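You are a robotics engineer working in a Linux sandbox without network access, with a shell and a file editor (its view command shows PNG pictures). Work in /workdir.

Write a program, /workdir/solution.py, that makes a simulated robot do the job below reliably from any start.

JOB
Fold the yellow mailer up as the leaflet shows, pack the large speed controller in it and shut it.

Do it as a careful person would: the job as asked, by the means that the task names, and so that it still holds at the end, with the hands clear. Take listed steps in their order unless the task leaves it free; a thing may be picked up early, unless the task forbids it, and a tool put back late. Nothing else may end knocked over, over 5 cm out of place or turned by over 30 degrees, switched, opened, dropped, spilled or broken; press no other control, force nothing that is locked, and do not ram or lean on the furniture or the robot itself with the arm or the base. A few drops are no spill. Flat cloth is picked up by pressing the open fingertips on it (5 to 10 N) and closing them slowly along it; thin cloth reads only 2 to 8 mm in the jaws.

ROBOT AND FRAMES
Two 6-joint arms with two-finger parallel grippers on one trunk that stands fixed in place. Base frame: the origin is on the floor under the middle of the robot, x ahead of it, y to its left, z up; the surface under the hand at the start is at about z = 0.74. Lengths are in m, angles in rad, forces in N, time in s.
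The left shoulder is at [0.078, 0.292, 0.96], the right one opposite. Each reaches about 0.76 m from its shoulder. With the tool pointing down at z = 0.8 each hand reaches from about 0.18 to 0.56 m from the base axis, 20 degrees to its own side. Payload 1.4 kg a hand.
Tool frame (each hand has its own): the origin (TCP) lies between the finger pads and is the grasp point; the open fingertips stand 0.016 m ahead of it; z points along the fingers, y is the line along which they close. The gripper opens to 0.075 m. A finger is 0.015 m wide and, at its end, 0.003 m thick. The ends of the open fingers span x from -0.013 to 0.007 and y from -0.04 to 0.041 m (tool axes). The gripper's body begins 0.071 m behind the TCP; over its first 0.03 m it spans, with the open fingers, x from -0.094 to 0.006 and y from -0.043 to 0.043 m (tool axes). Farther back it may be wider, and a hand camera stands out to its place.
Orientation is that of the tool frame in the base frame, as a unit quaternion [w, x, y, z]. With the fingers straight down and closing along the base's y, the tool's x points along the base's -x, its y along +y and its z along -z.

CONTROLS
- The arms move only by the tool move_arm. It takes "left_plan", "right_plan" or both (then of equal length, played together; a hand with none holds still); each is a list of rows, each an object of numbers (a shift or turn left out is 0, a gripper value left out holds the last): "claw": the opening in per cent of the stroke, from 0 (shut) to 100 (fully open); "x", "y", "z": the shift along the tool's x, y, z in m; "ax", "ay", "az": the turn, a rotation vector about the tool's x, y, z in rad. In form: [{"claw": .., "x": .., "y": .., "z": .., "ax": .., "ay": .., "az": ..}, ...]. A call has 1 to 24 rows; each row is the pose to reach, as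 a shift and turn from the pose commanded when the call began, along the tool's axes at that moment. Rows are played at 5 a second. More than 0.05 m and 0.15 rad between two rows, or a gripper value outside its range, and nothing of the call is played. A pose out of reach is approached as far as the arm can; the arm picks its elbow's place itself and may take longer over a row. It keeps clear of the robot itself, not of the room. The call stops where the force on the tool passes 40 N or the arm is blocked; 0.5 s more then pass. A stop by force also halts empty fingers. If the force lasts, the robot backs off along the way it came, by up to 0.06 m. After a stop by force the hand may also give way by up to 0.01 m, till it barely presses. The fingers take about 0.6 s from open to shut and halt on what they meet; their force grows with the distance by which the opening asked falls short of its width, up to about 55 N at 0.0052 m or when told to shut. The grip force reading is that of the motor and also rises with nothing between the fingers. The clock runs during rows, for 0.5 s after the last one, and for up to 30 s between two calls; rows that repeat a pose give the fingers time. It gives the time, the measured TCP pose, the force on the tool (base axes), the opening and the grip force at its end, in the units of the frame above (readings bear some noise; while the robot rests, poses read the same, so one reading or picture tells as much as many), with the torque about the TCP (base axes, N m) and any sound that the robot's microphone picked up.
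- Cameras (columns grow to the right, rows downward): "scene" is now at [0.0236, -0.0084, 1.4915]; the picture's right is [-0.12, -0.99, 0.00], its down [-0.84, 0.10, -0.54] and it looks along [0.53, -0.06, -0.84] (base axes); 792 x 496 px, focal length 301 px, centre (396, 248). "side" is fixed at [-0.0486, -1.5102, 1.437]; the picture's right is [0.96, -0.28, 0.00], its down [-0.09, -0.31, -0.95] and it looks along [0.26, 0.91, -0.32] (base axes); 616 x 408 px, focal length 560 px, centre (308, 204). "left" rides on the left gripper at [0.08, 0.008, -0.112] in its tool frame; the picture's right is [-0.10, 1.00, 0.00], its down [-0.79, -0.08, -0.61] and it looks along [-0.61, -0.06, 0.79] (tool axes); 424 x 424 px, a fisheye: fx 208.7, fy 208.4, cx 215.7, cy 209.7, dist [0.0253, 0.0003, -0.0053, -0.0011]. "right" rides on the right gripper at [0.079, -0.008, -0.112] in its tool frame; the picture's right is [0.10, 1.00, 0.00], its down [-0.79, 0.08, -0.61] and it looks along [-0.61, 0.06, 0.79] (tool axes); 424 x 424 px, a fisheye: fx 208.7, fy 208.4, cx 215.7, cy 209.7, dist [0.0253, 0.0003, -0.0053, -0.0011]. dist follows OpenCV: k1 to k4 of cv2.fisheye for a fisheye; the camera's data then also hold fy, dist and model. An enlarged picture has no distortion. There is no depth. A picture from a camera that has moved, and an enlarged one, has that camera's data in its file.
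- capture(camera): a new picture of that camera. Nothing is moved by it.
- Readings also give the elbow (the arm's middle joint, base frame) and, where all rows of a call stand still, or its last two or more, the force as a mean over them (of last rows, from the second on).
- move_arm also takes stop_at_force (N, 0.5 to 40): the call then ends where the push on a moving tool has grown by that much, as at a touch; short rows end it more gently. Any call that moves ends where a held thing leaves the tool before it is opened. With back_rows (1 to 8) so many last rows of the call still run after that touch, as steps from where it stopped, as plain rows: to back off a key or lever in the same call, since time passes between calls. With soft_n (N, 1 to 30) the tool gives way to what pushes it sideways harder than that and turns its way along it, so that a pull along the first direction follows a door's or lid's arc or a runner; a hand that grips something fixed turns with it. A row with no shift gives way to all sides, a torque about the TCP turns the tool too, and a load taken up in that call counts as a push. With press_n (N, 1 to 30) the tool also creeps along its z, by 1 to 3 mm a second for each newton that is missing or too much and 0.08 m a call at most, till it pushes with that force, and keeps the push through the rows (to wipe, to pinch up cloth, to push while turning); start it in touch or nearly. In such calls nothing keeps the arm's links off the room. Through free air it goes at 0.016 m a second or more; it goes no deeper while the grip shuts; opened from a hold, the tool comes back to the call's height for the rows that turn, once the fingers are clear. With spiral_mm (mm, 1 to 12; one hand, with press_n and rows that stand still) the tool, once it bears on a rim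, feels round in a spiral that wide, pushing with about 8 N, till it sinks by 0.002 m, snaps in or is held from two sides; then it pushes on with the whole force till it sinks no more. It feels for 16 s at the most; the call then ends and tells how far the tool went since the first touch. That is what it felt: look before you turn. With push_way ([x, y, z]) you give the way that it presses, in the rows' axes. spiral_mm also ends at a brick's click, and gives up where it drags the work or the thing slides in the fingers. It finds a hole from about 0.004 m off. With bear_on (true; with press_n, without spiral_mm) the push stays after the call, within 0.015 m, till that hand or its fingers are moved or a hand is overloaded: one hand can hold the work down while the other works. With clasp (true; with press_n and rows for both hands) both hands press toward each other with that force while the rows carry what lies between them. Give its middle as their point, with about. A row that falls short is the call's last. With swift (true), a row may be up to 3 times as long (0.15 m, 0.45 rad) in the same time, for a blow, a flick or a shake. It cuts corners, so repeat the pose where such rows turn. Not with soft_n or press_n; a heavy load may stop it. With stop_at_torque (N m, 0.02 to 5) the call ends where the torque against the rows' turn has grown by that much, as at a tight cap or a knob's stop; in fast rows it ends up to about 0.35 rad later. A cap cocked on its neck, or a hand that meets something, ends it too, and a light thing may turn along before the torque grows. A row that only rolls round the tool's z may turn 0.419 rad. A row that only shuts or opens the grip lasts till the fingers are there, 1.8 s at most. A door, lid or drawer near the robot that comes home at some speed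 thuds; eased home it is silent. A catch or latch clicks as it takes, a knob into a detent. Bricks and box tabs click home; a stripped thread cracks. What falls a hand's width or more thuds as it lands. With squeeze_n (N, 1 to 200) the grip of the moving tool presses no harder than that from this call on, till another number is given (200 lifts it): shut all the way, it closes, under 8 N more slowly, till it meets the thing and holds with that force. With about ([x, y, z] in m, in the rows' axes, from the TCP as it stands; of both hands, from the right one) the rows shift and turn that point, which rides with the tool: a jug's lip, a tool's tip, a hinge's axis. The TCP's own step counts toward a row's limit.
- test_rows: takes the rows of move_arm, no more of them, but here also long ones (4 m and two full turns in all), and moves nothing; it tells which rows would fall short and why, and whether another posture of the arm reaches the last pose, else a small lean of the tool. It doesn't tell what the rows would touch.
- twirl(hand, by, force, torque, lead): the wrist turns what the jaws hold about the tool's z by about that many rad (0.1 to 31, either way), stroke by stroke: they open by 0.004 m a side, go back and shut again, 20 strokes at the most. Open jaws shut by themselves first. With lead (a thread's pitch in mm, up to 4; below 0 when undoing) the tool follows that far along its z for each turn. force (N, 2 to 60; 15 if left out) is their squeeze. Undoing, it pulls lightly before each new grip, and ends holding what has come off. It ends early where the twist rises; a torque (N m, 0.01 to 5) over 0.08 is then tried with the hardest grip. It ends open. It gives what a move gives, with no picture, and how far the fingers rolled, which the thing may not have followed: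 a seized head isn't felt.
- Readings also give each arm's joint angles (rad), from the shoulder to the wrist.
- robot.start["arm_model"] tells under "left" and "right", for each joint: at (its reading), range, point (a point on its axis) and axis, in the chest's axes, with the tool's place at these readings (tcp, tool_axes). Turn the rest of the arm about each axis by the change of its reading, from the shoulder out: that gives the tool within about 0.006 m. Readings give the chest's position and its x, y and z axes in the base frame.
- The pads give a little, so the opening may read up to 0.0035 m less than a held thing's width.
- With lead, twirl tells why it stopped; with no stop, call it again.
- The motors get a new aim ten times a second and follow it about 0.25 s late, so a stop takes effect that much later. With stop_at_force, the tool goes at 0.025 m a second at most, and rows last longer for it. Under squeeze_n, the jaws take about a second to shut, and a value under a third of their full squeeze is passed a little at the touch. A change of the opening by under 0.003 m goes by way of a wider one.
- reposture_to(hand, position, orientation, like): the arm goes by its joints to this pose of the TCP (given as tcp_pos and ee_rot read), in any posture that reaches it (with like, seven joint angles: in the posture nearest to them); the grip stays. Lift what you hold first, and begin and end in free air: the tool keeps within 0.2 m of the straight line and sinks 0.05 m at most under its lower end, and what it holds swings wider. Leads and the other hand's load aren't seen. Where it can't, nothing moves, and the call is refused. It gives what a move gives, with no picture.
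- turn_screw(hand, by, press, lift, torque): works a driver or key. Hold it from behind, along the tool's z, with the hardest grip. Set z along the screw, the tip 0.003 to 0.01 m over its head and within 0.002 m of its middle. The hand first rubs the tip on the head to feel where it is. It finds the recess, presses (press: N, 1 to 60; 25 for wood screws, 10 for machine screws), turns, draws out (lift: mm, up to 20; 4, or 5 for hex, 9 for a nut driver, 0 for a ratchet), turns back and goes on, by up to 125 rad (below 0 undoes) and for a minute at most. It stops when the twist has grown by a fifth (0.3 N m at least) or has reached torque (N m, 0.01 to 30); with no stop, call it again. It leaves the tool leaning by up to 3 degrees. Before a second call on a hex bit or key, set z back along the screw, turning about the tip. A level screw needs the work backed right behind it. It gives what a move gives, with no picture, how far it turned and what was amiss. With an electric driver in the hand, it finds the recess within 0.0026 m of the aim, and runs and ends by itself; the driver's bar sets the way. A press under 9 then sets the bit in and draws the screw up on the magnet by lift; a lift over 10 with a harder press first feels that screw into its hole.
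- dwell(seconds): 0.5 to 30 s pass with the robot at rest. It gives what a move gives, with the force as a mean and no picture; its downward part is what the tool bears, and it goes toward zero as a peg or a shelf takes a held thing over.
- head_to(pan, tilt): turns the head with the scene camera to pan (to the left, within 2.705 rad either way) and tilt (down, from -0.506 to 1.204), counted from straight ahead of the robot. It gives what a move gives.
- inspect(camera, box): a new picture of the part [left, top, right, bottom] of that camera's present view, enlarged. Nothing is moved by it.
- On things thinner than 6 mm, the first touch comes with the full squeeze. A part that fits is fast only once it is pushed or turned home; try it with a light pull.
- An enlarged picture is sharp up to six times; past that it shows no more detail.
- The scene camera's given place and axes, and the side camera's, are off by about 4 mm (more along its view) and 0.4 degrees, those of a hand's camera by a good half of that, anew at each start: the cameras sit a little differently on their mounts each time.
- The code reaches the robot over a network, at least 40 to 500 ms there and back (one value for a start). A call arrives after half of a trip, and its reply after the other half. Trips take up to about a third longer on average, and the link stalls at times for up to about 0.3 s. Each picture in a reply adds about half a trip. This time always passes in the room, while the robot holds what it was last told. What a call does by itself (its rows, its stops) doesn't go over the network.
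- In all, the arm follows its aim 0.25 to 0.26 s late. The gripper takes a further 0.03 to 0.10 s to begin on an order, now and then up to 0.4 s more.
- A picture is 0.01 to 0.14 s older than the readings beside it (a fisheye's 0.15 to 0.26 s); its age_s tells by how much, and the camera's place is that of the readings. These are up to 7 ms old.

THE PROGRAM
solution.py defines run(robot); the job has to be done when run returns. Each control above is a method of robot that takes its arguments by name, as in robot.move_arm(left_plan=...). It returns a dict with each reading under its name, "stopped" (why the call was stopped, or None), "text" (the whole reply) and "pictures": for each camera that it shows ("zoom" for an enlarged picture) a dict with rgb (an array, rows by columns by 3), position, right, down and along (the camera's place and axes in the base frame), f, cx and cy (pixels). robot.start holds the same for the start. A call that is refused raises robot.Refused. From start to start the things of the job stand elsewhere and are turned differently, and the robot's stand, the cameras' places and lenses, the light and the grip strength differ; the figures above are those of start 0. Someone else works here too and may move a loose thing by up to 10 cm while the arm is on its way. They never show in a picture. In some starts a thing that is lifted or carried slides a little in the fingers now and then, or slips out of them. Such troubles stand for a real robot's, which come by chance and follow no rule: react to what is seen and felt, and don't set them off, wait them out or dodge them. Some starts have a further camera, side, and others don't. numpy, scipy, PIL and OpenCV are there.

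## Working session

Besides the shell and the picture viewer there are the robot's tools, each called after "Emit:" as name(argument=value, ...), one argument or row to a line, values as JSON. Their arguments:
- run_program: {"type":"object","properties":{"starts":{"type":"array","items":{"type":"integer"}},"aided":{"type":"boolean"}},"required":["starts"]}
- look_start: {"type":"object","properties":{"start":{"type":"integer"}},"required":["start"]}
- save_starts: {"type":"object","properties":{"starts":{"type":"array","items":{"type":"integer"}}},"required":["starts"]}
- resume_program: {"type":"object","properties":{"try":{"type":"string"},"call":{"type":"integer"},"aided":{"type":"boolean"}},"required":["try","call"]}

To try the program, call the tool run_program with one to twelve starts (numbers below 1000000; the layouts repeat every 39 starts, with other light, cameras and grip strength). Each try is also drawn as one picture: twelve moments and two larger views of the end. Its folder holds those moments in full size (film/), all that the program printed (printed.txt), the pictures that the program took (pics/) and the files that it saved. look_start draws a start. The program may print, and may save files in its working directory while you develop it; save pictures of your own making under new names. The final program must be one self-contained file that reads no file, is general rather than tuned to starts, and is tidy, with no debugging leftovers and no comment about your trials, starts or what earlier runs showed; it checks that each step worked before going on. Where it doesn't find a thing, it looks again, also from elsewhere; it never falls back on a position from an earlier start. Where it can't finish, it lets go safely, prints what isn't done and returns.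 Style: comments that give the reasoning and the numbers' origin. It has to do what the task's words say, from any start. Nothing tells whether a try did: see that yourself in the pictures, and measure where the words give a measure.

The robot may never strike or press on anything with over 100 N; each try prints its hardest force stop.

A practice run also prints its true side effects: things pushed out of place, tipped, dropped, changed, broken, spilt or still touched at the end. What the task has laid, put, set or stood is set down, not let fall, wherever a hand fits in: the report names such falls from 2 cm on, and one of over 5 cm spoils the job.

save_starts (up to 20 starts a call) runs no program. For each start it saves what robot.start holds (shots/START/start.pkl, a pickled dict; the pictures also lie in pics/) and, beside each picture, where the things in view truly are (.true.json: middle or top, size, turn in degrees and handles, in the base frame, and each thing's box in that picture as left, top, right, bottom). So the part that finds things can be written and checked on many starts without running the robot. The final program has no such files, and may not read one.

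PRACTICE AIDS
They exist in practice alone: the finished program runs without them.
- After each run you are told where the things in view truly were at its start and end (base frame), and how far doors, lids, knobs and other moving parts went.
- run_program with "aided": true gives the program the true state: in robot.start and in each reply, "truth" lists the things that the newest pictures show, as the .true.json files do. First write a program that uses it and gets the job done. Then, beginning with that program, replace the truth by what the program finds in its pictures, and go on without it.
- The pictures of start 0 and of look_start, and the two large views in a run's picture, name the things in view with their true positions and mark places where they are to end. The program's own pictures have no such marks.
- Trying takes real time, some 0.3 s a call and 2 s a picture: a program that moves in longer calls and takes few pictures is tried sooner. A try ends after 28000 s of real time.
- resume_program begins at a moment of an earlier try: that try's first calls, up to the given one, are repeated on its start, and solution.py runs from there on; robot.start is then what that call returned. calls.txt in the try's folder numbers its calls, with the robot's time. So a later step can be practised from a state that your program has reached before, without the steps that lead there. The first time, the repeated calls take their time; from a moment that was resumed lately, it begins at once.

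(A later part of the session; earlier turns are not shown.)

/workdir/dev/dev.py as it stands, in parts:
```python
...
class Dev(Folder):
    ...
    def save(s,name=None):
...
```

View /workdir/runs/120_start1895/film.png

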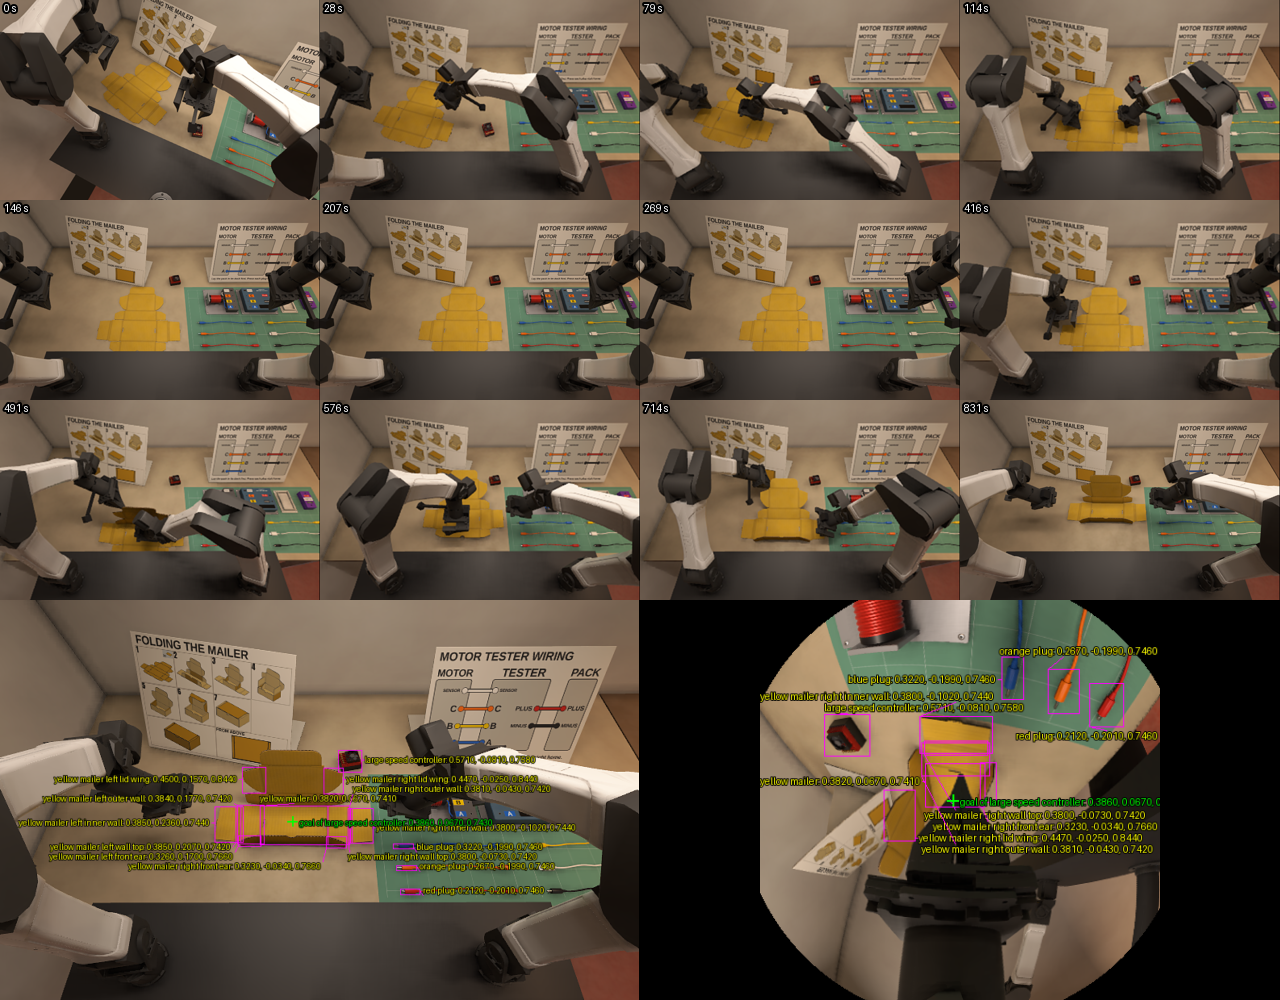

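```bash
cd /workdir && cat runs/120_start1895/printed.txt; ls runs/120_start1895/pics | tail -50; tail -60 runs/120_start1895/calls.txt | cut -c1-160; cat src/60_run.py
```

```text
The mailer is not packed and shut: could not slide the mailer on: it did not stay so.
193_right.json
193_right.png
195_right.json
195_right.png
198_right.json
198_right.png
200_right.json
200_right.png
202_right.json
202_right.png
204_right.json
204_right.png
206_zoom.json
206_zoom.png
222_zoom.json
222_zoom.png
237_zoom.json
237_zoom.png
249_zoom.json
249_zoom.png
261_zoom.json
261_zoom.png
277_zoom.json
277_zoom.png
291_zoom.json
291_zoom.png
301_zoom.json
301_zoom.png
314_zoom.json
314_zoom.png
327_zoom.json
327_zoom.png
340_zoom.json
340_zoom.png
352_zoom.json
352_zoom.png
370_zoom.json
370_zoom.png
379_zoom.json
379_zoom.png
395_zoom.json
395_zoom.png
405_zoom.json
405_zoom.png
414_zoom.json
414_zoom.png
424_zoom.json
424_zoom.png
433_zoom.json
433_zoom.png
329 692.4 s move_arm
330 693.8 s move_arm
331 696.7 s move_arm
332 699.1 s move_arm
333 699.2 s inspect
334 702.5 s move_arm
335 704.4 s move_arm
336 706.6 s move_arm
337 711.3 s move_arm
338 713.7 s move_arm
339 718.0 s move_arm
340 722.0 s move_arm
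341 723.5 s move_arm
342 724.9 s move_arm
343 729.5 s dwell
344 731.9 s move_arm
345 736.0 s move_arm
346 738.8 s move_arm
347 743.1 s move_arm
348 743.2 s inspect
349 748.5 s move_arm
350 750.3 s move_arm
351 752.6 s move_arm
352 756.8 s move_arm
353 758.3 s move_arm
354 759.7 s move_arm
355 762.6 s move_arm
356 765.4 s move_arm
357 765.5 s inspect
358 768.9 s move_arm
359 770.8 s move_arm
360 773.1 s move_arm
361 775.3 s move_arm
362 776.8 s move_arm
363 778.2 s move_arm
364 781.0 s move_arm
365 783.9 s move_arm
366 784.0 s inspect
367 787.4 s move_arm
368 789.2 s move_arm
369 791.5 s move_arm
370 793.5 s move_arm
371 795.0 s move_arm
372 796.4 s move_arm
373 799.2 s move_arm
374 802.1 s move_arm
375 802.2 s inspect
376 805.6 s move_arm
377 807.4 s move_arm
378 809.7 s move_arm
379 811.7 s move_arm
380 813.1 s move_arm
381 814.6 s move_arm
382 817.4 s move_arm
383 820.3 s move_arm
384 820.4 s inspect
385 822.3 s move_arm
386 825.3 s move_arm
387 828.4 s move_arm
388 830.8 s move_arm


def run(robot):
    folder = Folder(robot)
    try:
        folder.do_job()
        print("The mailer is folded, the speed controller is in it and the lid is shut.")
    except (Failed, robot.Refused) as error:
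        print(f"The mailer is not packed and shut: {error}.")
        with suppress(Failed, robot.Refused):
            folder.back_off()
```

```bash
cd /workdir && cat src/40_job.py
```

```text
# ---------------------------------------------------------------- looking and plain moves

def hand(bearing, outward=0, backward=0):
    """A hand's axes in the mailer's frame.

    It points down with its camera toward bearing (degrees from x: 270 is toward the robot, 360
    outward); then its body leans by so many degrees toward x and toward y.  The fingers are
    straight on the camera's side and widen by 94 mm on the other, so that side needs room.
    """
    return rot(np.radians([-backward, outward, 0])) @ turn(Z, bearing) @ np.diag([1.0, -1, -1])


def angles(name, low, high):
    """Choices for one fold, for Bench.see."""
    return [{name: angle} for angle in range(low, high + 1, 3)]


class Bench(Motion):
    """Knows where things are, and how to put the hands on them."""

    def __init__(self, robot):
        super().__init__(robot)
        self.scene = self.table = self.place = self.controller = None
        self.scene_error = np.zeros(6)
        self.bad_grasps = 0
        self.folds = dict.fromkeys(PANELS, 0.0)

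    def overview(self):
        self.scene = Picture(self.robot.capture(camera="scene")["pictures"]["scene"])
        self.scene.nudge(self.scene_error)
        return self.scene

    def close_up(self, points, margin):
        """An enlarged scene picture that holds these base-frame points."""
        pixels = self.scene.project(points)
        low = np.clip(pixels.min(axis=0) - margin, 0, self.scene.size - 20)
        high = np.clip(pixels.max(axis=0) + margin, low + 20, self.scene.size)
        reply = self.robot.inspect(camera="scene", box=[int(v) for v in (*low, *high)])
        picture = Picture(reply["pictures"]["zoom"])
        picture.nudge(self.scene_error)
        return picture

    def hand_picture(self, h):
        picture = Picture(self.robot.capture(camera=h)["pictures"][h])
        picture.p, picture.R = self.arms[h].camera_pose()
        return picture

    def spot_mailer(self):
        """The mailer's rough place, anywhere on the table."""
        return match_silhouette(self.overview(), is_yellow, panel_corners(self.folds), MIDDLE,
                                range(-180, 180, 3), 480, 5)[1]

    def find_blank(self):
        """Find the flat blank, and correct the scene camera by it."""
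        self.scene_error = np.zeros(6)
        place = self.spot_mailer()
        picture = self.close_up(place.to_base(RIM_POINTS), 12)
        p, R = picture.p, picture.R
        place, share = fit_blank(picture, place, (30, 15, 6, 3), free_camera=True)
        if share < 0.3:
            raise Failed("the flat mailer is not to be seen")
        self.place, self.scene_error = place, np.r_[picture.p - p, rotvec(picture.R @ R.T)]

    def find_controller(self):
        """Find the controller anywhere on the table; if need be, with the hands elsewhere."""
        def guesses():
            for aside in (None, 0.52, 0.3):
                if aside:
                    self.park(aside=aside)
                if self.controller:
                    yield self.controller
                yield from spot_controller(self.overview())
        for rough in guesses():
            picture = self.close_up(rough.to_base(CONTROLLER), 45)
            self.controller = fit_controller(picture, rough, 40)
            if self.controller:
                return
        raise Failed("the speed controller is not to be seen")

    def see(self, *choices):
        """Measure the mailer's place and folds; each of choices lists folds to pick from."""
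        corners = np.vstack([np.vstack(panel_corners({**self.folds, **choice}))
                             for choice in [{}] + sum(choices, [])[::5]])
        # A crease that has never been bent stays flat; a bent one is slack by some degrees.
        doubts = {name: 8 if abs(angle) > 2 else 1 for name, angle in self.folds.items()}
        doubts["floor"] = 3 if 2 < self.folds["back"] < 70 else 0.1
        for aside in (None, 0.38, 0.52):
            if aside:
                self.park(aside=aside)
                self.place = self.spot_mailer()
            picture = self.close_up(self.place.to_base(corners), 20)
            view = fit_mailer(picture, self.place, {**self.folds, "floor": 0}, doubts, choices)
            if view.share_found() > 0.4:
                self.place, self.folds = view.place, view.folds
                return
        raise Failed("the mailer is not to be seen as it should be")

    def calibrate(self, h, count):
        """Learn an arm's errors from what its camera sees of the flat blank in varied poses."""
        arm = self.arms[h]
        arm.sightings = []
        # Over the blank, or as near to it as this arm comes with ease.
        y = min(self.place.y, 0.16) if h == "right" else np.clip(self.place.y, 0.03, 0.25)
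        over = Place(np.clip(self.place.x, 0.32, 0.39), y, -90)
        for x, y, z, bearing, outward, backward in (
                (0, 60, 130, 290, 0, 0), (30, 20, 110, 340, 35, 0), (-20, 80, 90, 270, 10, -20),
                (60, 0, 90, 300, 40, 10), (0, 30, 80, 360, 0, 10), (80, 60, 90, 320, 20, -25),
                (20, 60, 80, 250, 30, 0), (0, 20, 70, 310, 10, 0), (100, 0, 80, 270, 0, -10)):
            goal = self.at(h, (x, y, z), hand(bearing, outward, backward), place=over)
            if len(arm.sightings) < count and self.reach(goal) is not None:
                self.swing(goal)
                picture = self.hand_picture(h)
                reaches = (35, 25, 14, 7, 3, 3) if len(arm.sightings) < 2 else (10, 5, 3, 3)
                if fit_camera(picture, self.place, reaches) > 100:
                    arm.learn(picture.p, picture.R)
        self.park(h)

    def at(self, h, p, R, gap=0, push=(0, 0, 0), finger=None, place=None):
        """A goal in the mailer's frame, given as for the right hand and mirrored for the left.

        With finger, p is not between the fingertips but on the one that lies that way.
        """
        if finger is not None:
            p = p - R[:, 1] * np.sign(R[:, 1] @ finger) * gap / 2
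        place, mirror = place or self.place, np.array([SIDE[h], 1, 1])
        R = mirror[:, None] * R * [1, SIDE[h], 1]
        return Goal(h, place.to_base(mirror * p), place.R @ R, gap, place.R @ (mirror * push))

    def tips(self, h, finger=(0, 0, 0)):
        """Where a hand's fingertips are, or one of them, in the terms of at."""
        (p, R), mirror = self.arms[h].pose(), np.array([SIDE[h], 1, 1])
        across = R[:, 1] @ self.place.R * mirror
        return (self.place.to_own(p) * mirror
                + across * np.sign(across @ finger) * self.arms[h].width / 2)

    def beside(self, goal, shift):
        """A goal without force, shifted from this one in the terms of at."""
        return goal.but(self.place.R @ np.multiply(shift, [SIDE[goal.hand], 1, 1]), push=(0, 0, 0))

    def park(self, *hands, aside=0.38):
        """Take the hands out of the scene camera's way; a wall stands just beyond the left one."""
        self.swing(*(Goal(h, [0.28, min(-SIDE[h] * aside, 0.38), 0.98], hand(180, -8))
                     for h in hands or HANDS))

    def ready(self, *hands):
        """Hold the hands beside the mailer, clear of its raised lid and of the view on it."""
        self.swing(*(self.at(h, (230, -30, 120), hand(360, 25, -10)) for h in hands or HANDS))

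    def press(self, force, *goals, above=45, within=5):
        """Set hands down from above, gently, and then bear down with force."""
        self.swing(*(goal.but(above * Z) for goal in goals))
        self.move(70, *(goal.but(7 * Z) for goal in goals), free=True)
        self.settle(*(goal.hand for goal in goals), within=within)
        self.move(15, *([goal.but(push=-part * force * Z) for part in (0, 0.5, 1)]
                        for goal in goals))

    def lift(self, *hands, by=50):
        """Ease off, then rise."""
        goals = [self.arms[h].goal for h in hands]
        self.move(70, *([goal.but(push=goal.push * part) for part in (0.6, 0.3, 0.1, 0)]
                        + [self.beside(goal, by * Z)] for goal in goals))

    def work(self, speed, path, brace=0.6):
        """Move one hand while the other, bearing on the mailer, takes up its sideways push."""
        held = self.arms[OTHER[path[0].hand]].goal
        self.move(speed, path,
                  [held.but(push=[*-brace * goal.push[:2], held.push[2]]) for goal in path])

    def back_off(self):
        """After trouble: set down what is carried, let go, and draw the hands up and aside."""
        self.options = {}
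        with suppress(Failed):
            self.ramp({h: (arm.reading, arm.gap) for h, arm in self.arms.items()})
        self.options = {"squeeze_n": 200}
        for h, arm in sorted(self.arms.items(), key=lambda item: -item[1].pose()[0][2]):
            now = Goal(h, *arm.pose(), arm.gap)
            if self.carrying and arm.width > 30:
                self.carrying = False
                now = now.but(p=[*now.p[:2], TABLE + 12 * MM])
                self.options["stop_at_force"] = 12
                with suppress(Failed):
                    self.move(25, now)
            gap = min(STROKE, arm.width + 45) if arm.width > 1.5 else 0
            back = -now.R[:, 2]
            for way in (90 * back, 30 * back + 50 * Z, 60 * Z, 50 * (X + Z), 30 * back, 0 * Z):
                with suppress(Failed):
                    self.move(60, [now.but(gap=gap), now.but(way, gap=gap)])
                    break
        self.carrying = False
        self.ready() if self.folds["back"] > 20 else self.park()

    def ensure(self, what, done, step, look, tries=3):
        """Do a step and look at the outcome, again if need be, till it is done."""
        trouble = "it did not stay so"
        for _ in range(tries):
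            if done():
                return
            try:
                step()
            except (Failed, self.robot.Refused) as error:
                trouble = error
                self.back_off()
            look()
        if not done():
            raise Failed(f"could not {what}: {trouble}")


# ---------------------------------------------------------------- making room

# Places on the flat blank (mm) where a fingertip has card all round, by the length of the panel.
# A panel rubs on the table at its corners: the longer it is, the worse one finger turns it.
SPOTS = [(np.array([side * x, y, 6]), length) for length, xs, ys in (
    (48, [100], (-75, 75)), (90, [92], [160]), (100, (110, 167), (-24, 0, 24)),
    (160, (18, 55), (-78, -25, 25, 78, 130, 180))) for side, x, y in product((-1, 1), xs, ys)]
# Round the mailer, the hands and their cameras come lower than the controller's top in here.
ELBOW_ROOM = np.array([(0, -200, 0), (380, -200, 0), (380, 60, 0), (300, 110, 0), (0, 110, 0)])
# Corners of a hand's body and camera (mm, from the fingertips, in the tool's axes).
HAND_CORNERS = np.array([(x, side * y, z) for side in (-1, 1) for x, y, z in
                         ((6, 63, -78), (-94, 63, -78), (100, 20, -120), (80, 20, -152))])

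# Grips on the controller: the fingertips' place from its middle toward the hand's camera and
# their height (mm), and by how many degrees the hand comes askew.  The usual grip is low on its
# base, and the wide side of the fingers covers its middle.  At full stretch the grip is higher,
# to keep the camera off the table, and deeper, so that closing fingers turn the controller square.
GRIP = (9, 10, 0)
FAR_GRIPS = [(along, 20, askew) for along in (-10, -2) for askew in (0, -15, 15)]


class Mover(Bench):
    """Slides the mailer and carries the controller."""

    def reach_low(self, goal, room):
        """Joints for a goal by the table, if the hand can come down to it clear of the deck.

        The arms stand on a deck that reaches to z = 0.89 m, and the robot keeps its hands
        ahead of x = 0.18 m there.  It judges that by its readings, so this does too.
        """
        q = self.reach(goal)
        if q is None or self.reach(goal.but(65 * Z)) is None:
            return None
        p, R = self.arms[goal.hand].chain(q)[:2]
        x, _, z = (p + HAND_CORNERS * MM @ R.T).T
        return q if np.all((x > 0.18 + room * MM) | (z > 0.92)) else None

    def slide_path(self, h, places, longest):
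        """Goals that take a fingertip along with the blank, from the best spot that allows it."""
        def drawback(option):
            return np.linalg.norm(middle.to_base(option[0]) - ideal) / MM + 0.5 * option[1]
        middle = places[len(places) // 2]
        # Far apart and on either side of the card's middle, the hands turn it most surely.
        ideal = middle.origin - SIDE[h] * 0.125 * Y
        for spot, length in sorted(SPOTS, key=drawback):
            points = [place.to_base(spot) for place in places]
            # For each degree that it turns the card, a finger may creep ahead by 0.3 to 0.8 mm.
            crept = spot + ((0.1 + length / 230) * abs(wrap(places[-1].yaw - places[0].yaw))
                            * unit(places[0].to_own(points[1]) - spot))
            if (length > longest or cv2.pointPolygonTest(OUTLINE, tuple(crept[:2]), True) < 7
                    or not all(x > self.table.near + 0.025 and SIDE[h] * (place.y - y) > 0.06
                               for (x, y, _), place in zip(points, places))):
                continue
            # A hand that pushes its fingers ahead can jam like a door wedge: with the card's
            # friction of up to 0.7, it does so at a wedging of 1.4.
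            best, least = None, 1.15
            for away, roll, lean in product((4, 16, -8, -20), (90, 60), (35, 44)):
                R = turn(Z, -90) @ hand(270 + roll * SIDE[h], lean * SIDE[h], away)
                path, worst = [Goal(h, p, R) for p in points], 0.6
                for goal, way in zip(path, unit(np.gradient(points, axis=0))):
                    q = self.reach_low(goal, 20)
                    worst = np.inf if q is None else max(worst, self.arms[h].wedging(q, way))
                    if worst >= least:
                        break
                else:
                    best, least = path, worst
            if best:
                return best
        return None

    def slide_blank(self, route):
        """Slide the flat blank as far along its route as the hands reach in one stroke."""
        for longest, fewest in ((100, min(3, len(route))), (160, 2)):
            for count in range(min(len(route), 7), fewest - 1, -1):
                paths = [self.slide_path(h, route[:count], longest) for h in HANDS]
                if all(paths):
                    return self.slide(paths, route[count - 1])
        raise Failed("the hands do not reach the mailer")

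    def slide(self, paths, end):
        """Press on the card with both hands, and take it along their paths to the place end.

        Fingers grip card twice as well as card grips the table, so it follows them.
        """
        self.press(7, *(path[0] for path in paths))
        arms = self.arms.values()
        aims = [arm.pose()[0] + path[-1].p - path[0].p for arm, path in zip(arms, paths)]
        ways = [unit(np.gradient([goal.p for goal in path], axis=0)) for path in paths]
        self.move(40, *([goal.but(push=4 * way - 7 * Z) for goal, way in zip(*both)]
                        for both in zip(paths, ways)))
        for _ in range(2):      # the soft arms stop short, by 6 mm for each newton that they lack
            lags = [(aim - arm.pose()[0]) * [1, 1, 0] / MM for arm, aim in zip(arms, aims)]
            if np.abs(lags).max() > 3:
                self.move(40, *(arm.goal.but(push=arm.goal.push + np.clip(lag / 7, -1.5, 1.5))
                                for arm, lag in zip(arms, lags)))
        self.lift(*HANDS)
        self.place = end

    def grasps(self, place, leans, quarters=range(4)):
        """Goals for the open right hand round the controller at place, the handiest first."""
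        toward_foot = self.arms["right"].points[0] - place.origin
        home = np.degrees(np.arctan2(toward_foot[1], toward_foot[0]))
        options = []
        for lean, quarter in product(leans, quarters):
            way = turn(Z, place.yaw + 90 * quarter)
            awkward = (abs(wrap(place.yaw + 90 * quarter - home)) + 2 * abs(lean - 30)
                       + 30 * (quarter % 2))
            for rank, (along, height, askew) in enumerate(FAR_GRIPS if lean > 45 else [GRIP]):
                goal = Goal("right", place.origin + way @ [along * MM, 0, height * MM],
                            turn(Z, askew) @ way @ hand(0, lean), STROKE)
                if self.reach_low(goal, 5) is not None:
                    options.append((awkward + 30 * rank, lean, goal))
        return [option[1:] for option in sorted(options, key=lambda option: option[0])]

    def pick_controller(self, leans):
        """Grip the controller and lift it clear of the table; gives the hand's lean."""
        options = self.grasps(self.controller, leans)
        if not options:
            raise Failed("the speed controller is out of reach")
        lean, goal = options[self.bad_grasps % len(options)]
        self.swing(goal.but(65 * Z))
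        # It may have been moved meanwhile, so the hand's own camera has the last word.
        seen = fit_controller(self.hand_picture("right"), self.controller, 25)
        if not seen:
            raise Failed("the speed controller is no longer where it was")
        self.bad_grasps += 1    # till it holds; so a grasp that fails is not simply repeated
        change = turn(Z, wrap(2 * (seen.yaw - self.controller.yaw)) / 2)
        goal = goal.but(p=seen.origin + change @ (goal.p - self.controller.origin),
                        R=change @ goal.R)
        self.move(60, goal.but(40 * Z), free=True)
        self.settle("right")
        self.move(35, goal)
        if self.arms["right"].pose()[0][2] > goal.p[2] + 8 * MM:
            raise Failed("a finger came down on something")
        self.grip("right", 0, squeeze_n=35)
        if not 38 < self.arms["right"].width < 62:      # it is 46 mm wide and 58 mm long
            raise Failed("the fingers missed the speed controller")
        self.carrying, self.bad_grasps = True, 0
        self.move(40, goal.but(18 * Z, gap=0))
        return lean

    def set_controller_down(self, goal):
        self.move(40, goal.but(10 * Z, gap=0))
        self.move(15, [goal.but(gap=0), goal.but(gap=0, push=-4 * Z)])
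        self.carrying, self.controller = False, Place(*goal.p[:2])
        gap = min(STROKE, self.arms["right"].width + 18)
        self.options = {"squeeze_n": 200}
        self.move(15, goal.but(gap=0))
        self.grip("right", gap)
        self.move(60, goal.but(65 * Z, gap=gap))

    def clearance(self, route, stations):
        """For each cell of the table, how far (mm) it is from the card's way and the work."""
        parts = [place.to_base(part) for place in route for part in panel_corners({})]
        needed = self.table.mask(parts + [place.to_base(ELBOW_ROOM) for place in stations])
        return cv2.distanceTransform(1 - needed, cv2.DIST_L2, 5) * Table.CELL

    def clear_controller(self, route, stations):
        """Set the controller aside if it is in the way, or awkward to pack from where it lies."""
        clearance = self.clearance(route, stations)
        free = cv2.distanceTransform(np.uint8(~self.table.taken), cv2.DIST_L2, 5) * Table.CELL

        def best_spot(lean):
            """The hand's goal on the clearest free spot in reach; 40 mm clear all corners."""
            room, spots = np.minimum(clearance, free)[::3, ::3], self.table.grid[::3, ::3]
            far = np.linalg.norm((spots - self.arms["right"].points[0])[..., :2], axis=-1)
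            handy = (far > 0.25) & (far < 0.46 + 0.2 * np.sin(np.radians(lean)))
            merit = np.minimum(room, 55) - 50 * np.linalg.norm(spots - [0.5, -0.1, TABLE], axis=-1)
            handy &= np.minimum(free, self.clearance([self.place], []))[::3, ::3] > 45
            for x, y, _ in spots[handy][np.argsort(-merit[handy])[:100]]:
                for _, goal in self.grasps(Place(x, y, 190), [lean], [0]):
                    return goal
            raise Failed("there is no free spot in reach")

        def is_aside():
            cell = np.linalg.norm(self.table.grid - self.controller.origin, axis=-1).argmin()
            return self.grasps(self.controller, [30]) and (
                clearance.flat[cell] > 40
                or self.controller.near(Place(*best_spot(30).p[:2]), 25, 180))

        def set_aside():
            goal = best_spot(self.pick_controller([30, 15, 0, -15, -30, -36, -42, 42, 54]))
            self.move(80, goal.but(18 * Z, gap=0))
            self.set_controller_down(goal)
            self.park("right")
        self.ensure("set the speed controller aside", is_aside, set_aside, self.find_controller, 6)

    def survey(self):
        """Find the blank, the controller and the room on the table; look round if need be."""
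        self.park()
        for pan in (0, 0.4, -0.4):
            self.robot.head_to(pan=pan, tilt=1.05)
            with suppress(Failed):
                self.find_blank()
                self.find_controller()
                self.table = Table(self.scene, self.place, self.controller)
                return
        raise Failed("could not find the flat mailer and the speed controller")

    def stations(self):
        """Where to lay the mailer for its back wall, for its front wall, and for the rest.

        Both hands reach all of it when its lid points away from the robot and it lies a little
        to the left; the fingers need 215 mm of bare table beside its middle.
        """
        y = max(0.065, self.table.right + 0.215)
        behind = np.array([(x, 290 if x < 0 else 270, 0) for x in range(-180, 71, 10)])
        farthest = 0.36 + self.table.room_behind(Place(0.36, y, -90).to_base(behind))
        back = max(np.clip(farthest, 0.285, 0.35), self.table.near + 0.055)
        # The hand that pries the front wall is clear of the deck and within reach between
        # 0.33 and 0.41 m, and its outer finger must be well on the table or well off its edge.
        front = max(0.35, self.table.near + 0.122)
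        if front > 0.39:
            front = self.table.near + 0.072
        return Place(back, y, -90), Place(front, y, -90), Place(0.395, 0.065, -87)

    def lay_out(self, station, later):
        """Bring the flat blank to its station, and calibrate both arms on it."""
        def stroke():
            route = self.table.route(self.place, station)
            self.clear_controller(route, [station, *later])
            self.slide_blank(route)
            self.park()

        def look():
            self.find_blank()
            self.find_controller()
        for h in HANDS:
            self.calibrate(h, 4)
        for _ in range(3):
            self.ensure("slide the mailer into reach", lambda: self.place.near(station, 10, 4),
                        stroke, look, 12)
            self.clear_controller([station], [station, *later])
            for h in HANDS:
                self.calibrate(h, 9)
            before = self.place
            self.see()
            if self.place.near(before, 3, 1) and all(len(arm.sightings) >= 5
                                                     for arm in self.arms.values()):
                return
            look()
        raise Failed("could not calibrate the hands on the flat mailer")

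    def shift(self, station):
        """Slide the partly folded mailer by its side walls, which still lie flat."""
        def stroke():
            # This far out, the hands miss the raised lid's wings; they lean the way they go.
            R = hand(360, 36, 14 if station.x > self.place.x else -2)
            self.slide([[self.at(h, (167, -10, 6), R, place=place)
                         for place in (self.place, station)] for h in HANDS], station)
            self.ready()
        self.ensure("slide the mailer on", lambda: self.place.near(station, 10, 3.5),
                    stroke, self.see, 4)
```

```bash
cd /workdir && python3 - <<'E'
from PIL import Image
d='runs/120_start1895/pics/'
ims=[Image.open(d+f'{n}_zoom.png').convert('RGB') for n in (379,395,405,414,424,433)]
W=640;H=420
out=Image.new('RGB',(W*2,H*3))
for i,im in enumerate(ims):
    print(im.size)
    im.thumbnail((W,H)); out.paste(im,((i%2)*W,(i//2)*H))
out.save('view/a.png')
E
cat b.sh r.sh s.sh d.sh; ls tools dev* 2>/dev/null
```

```text
(792, 496)
(792, 496)
(792, 496)
(792, 496)
(792, 496)
(792, 496)
#!/bin/bash
# build a development solution.py; the experiment comes on stdin
cd /workdir; cat src/*.py dev/dev.py - > solution.py; python3 -m py_compile solution.py
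#!/bin/bash
# r.sh try call [TRUST] : build a solution that goes on with the job from a checkpoint
printf 'RESUME=("%s",%s);TRUST=%s\ndef experiment(j): j.do_job()\n' $1 $2 ${3:-True} | /workdir/b.sh
python3 -c "
import pickle,lzma;C=pickle.loads(lzma.decompress(open('/workdir/runs/$1/cks.pkl','rb').read()));print('ok' if $2 in C else 'NO CHECKPOINT')"
#!/bin/bash
# s.sh try... : one-line summary of steps with retries and troubles
cd /workdir; for d in runs/$1*/; do python3 - $d <<'P'
import sys,re,itertools
L=open(sys.argv[1]+'log.txt').read().split('\n');o=[];t=''
for l in L:
    if '>>' in l: o.append((l.split('>> ')[1].replace('the ','').replace('speed controller','ctl').replace(' wall','').replace('mailer ',''),l.split()[0]))
    elif 'TROUBLE' in l or l.startswith(('EXC','DONE')): o.append(('\n   '+l.strip()[:260].replace("'",''),''))
    m=re.search(r'see t(\d+)',l);t=m[1] if m else t
s=''
for k,g in itertools.groupby(o,key=lambda x:x[0]):
    g=list(g)
    if len(g)>1 or not g[0][1]: s+='%s%s; '%(k,' x%d@%s'%(len(g),g[0][1]) if g[0][1] else '')
print(sys.argv[1][5:-1],'t'+t,s)
P
done
#!/bin/bash
# d.sh try from to [grep -v pattern]
cd /workdir; awk -v a=$2 -v b=$3 '$1>=a && $1<=b' $( (ls -d runs/*$1*/; ls -d runs/$1/ 2>/dev/null) | tail -1)detail.txt | grep -v "${4:-press\|ready\|lift\|park}" | sed -E 's/\.[0-9]([],])/\1/g; s/\[ +/[/g; s/ +/ /g; s/ -?0 t0 / /; s/:[0-9]*([0-9][0-9][0-9]) /\1 /; s/ g0//' | cut -c1-170
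dev:
dev.py

tools:
bw.py
cal6.py
cal6b.py
cal6c.py
dry.py
ed.py
ends.py
env.py
geom.py
lib.py
load6.py
lt.py
montage.py
outline.py
plan.py
pre.py
reach.py
rect.py
show.py
spots.py
t_ctl.py
t_ctl2.py
t_ctl3.py
t_hand.py
t_lid.py
t_pick.py
t_see.py
t_table.py
tk.py
tk2.py
tops.py
```

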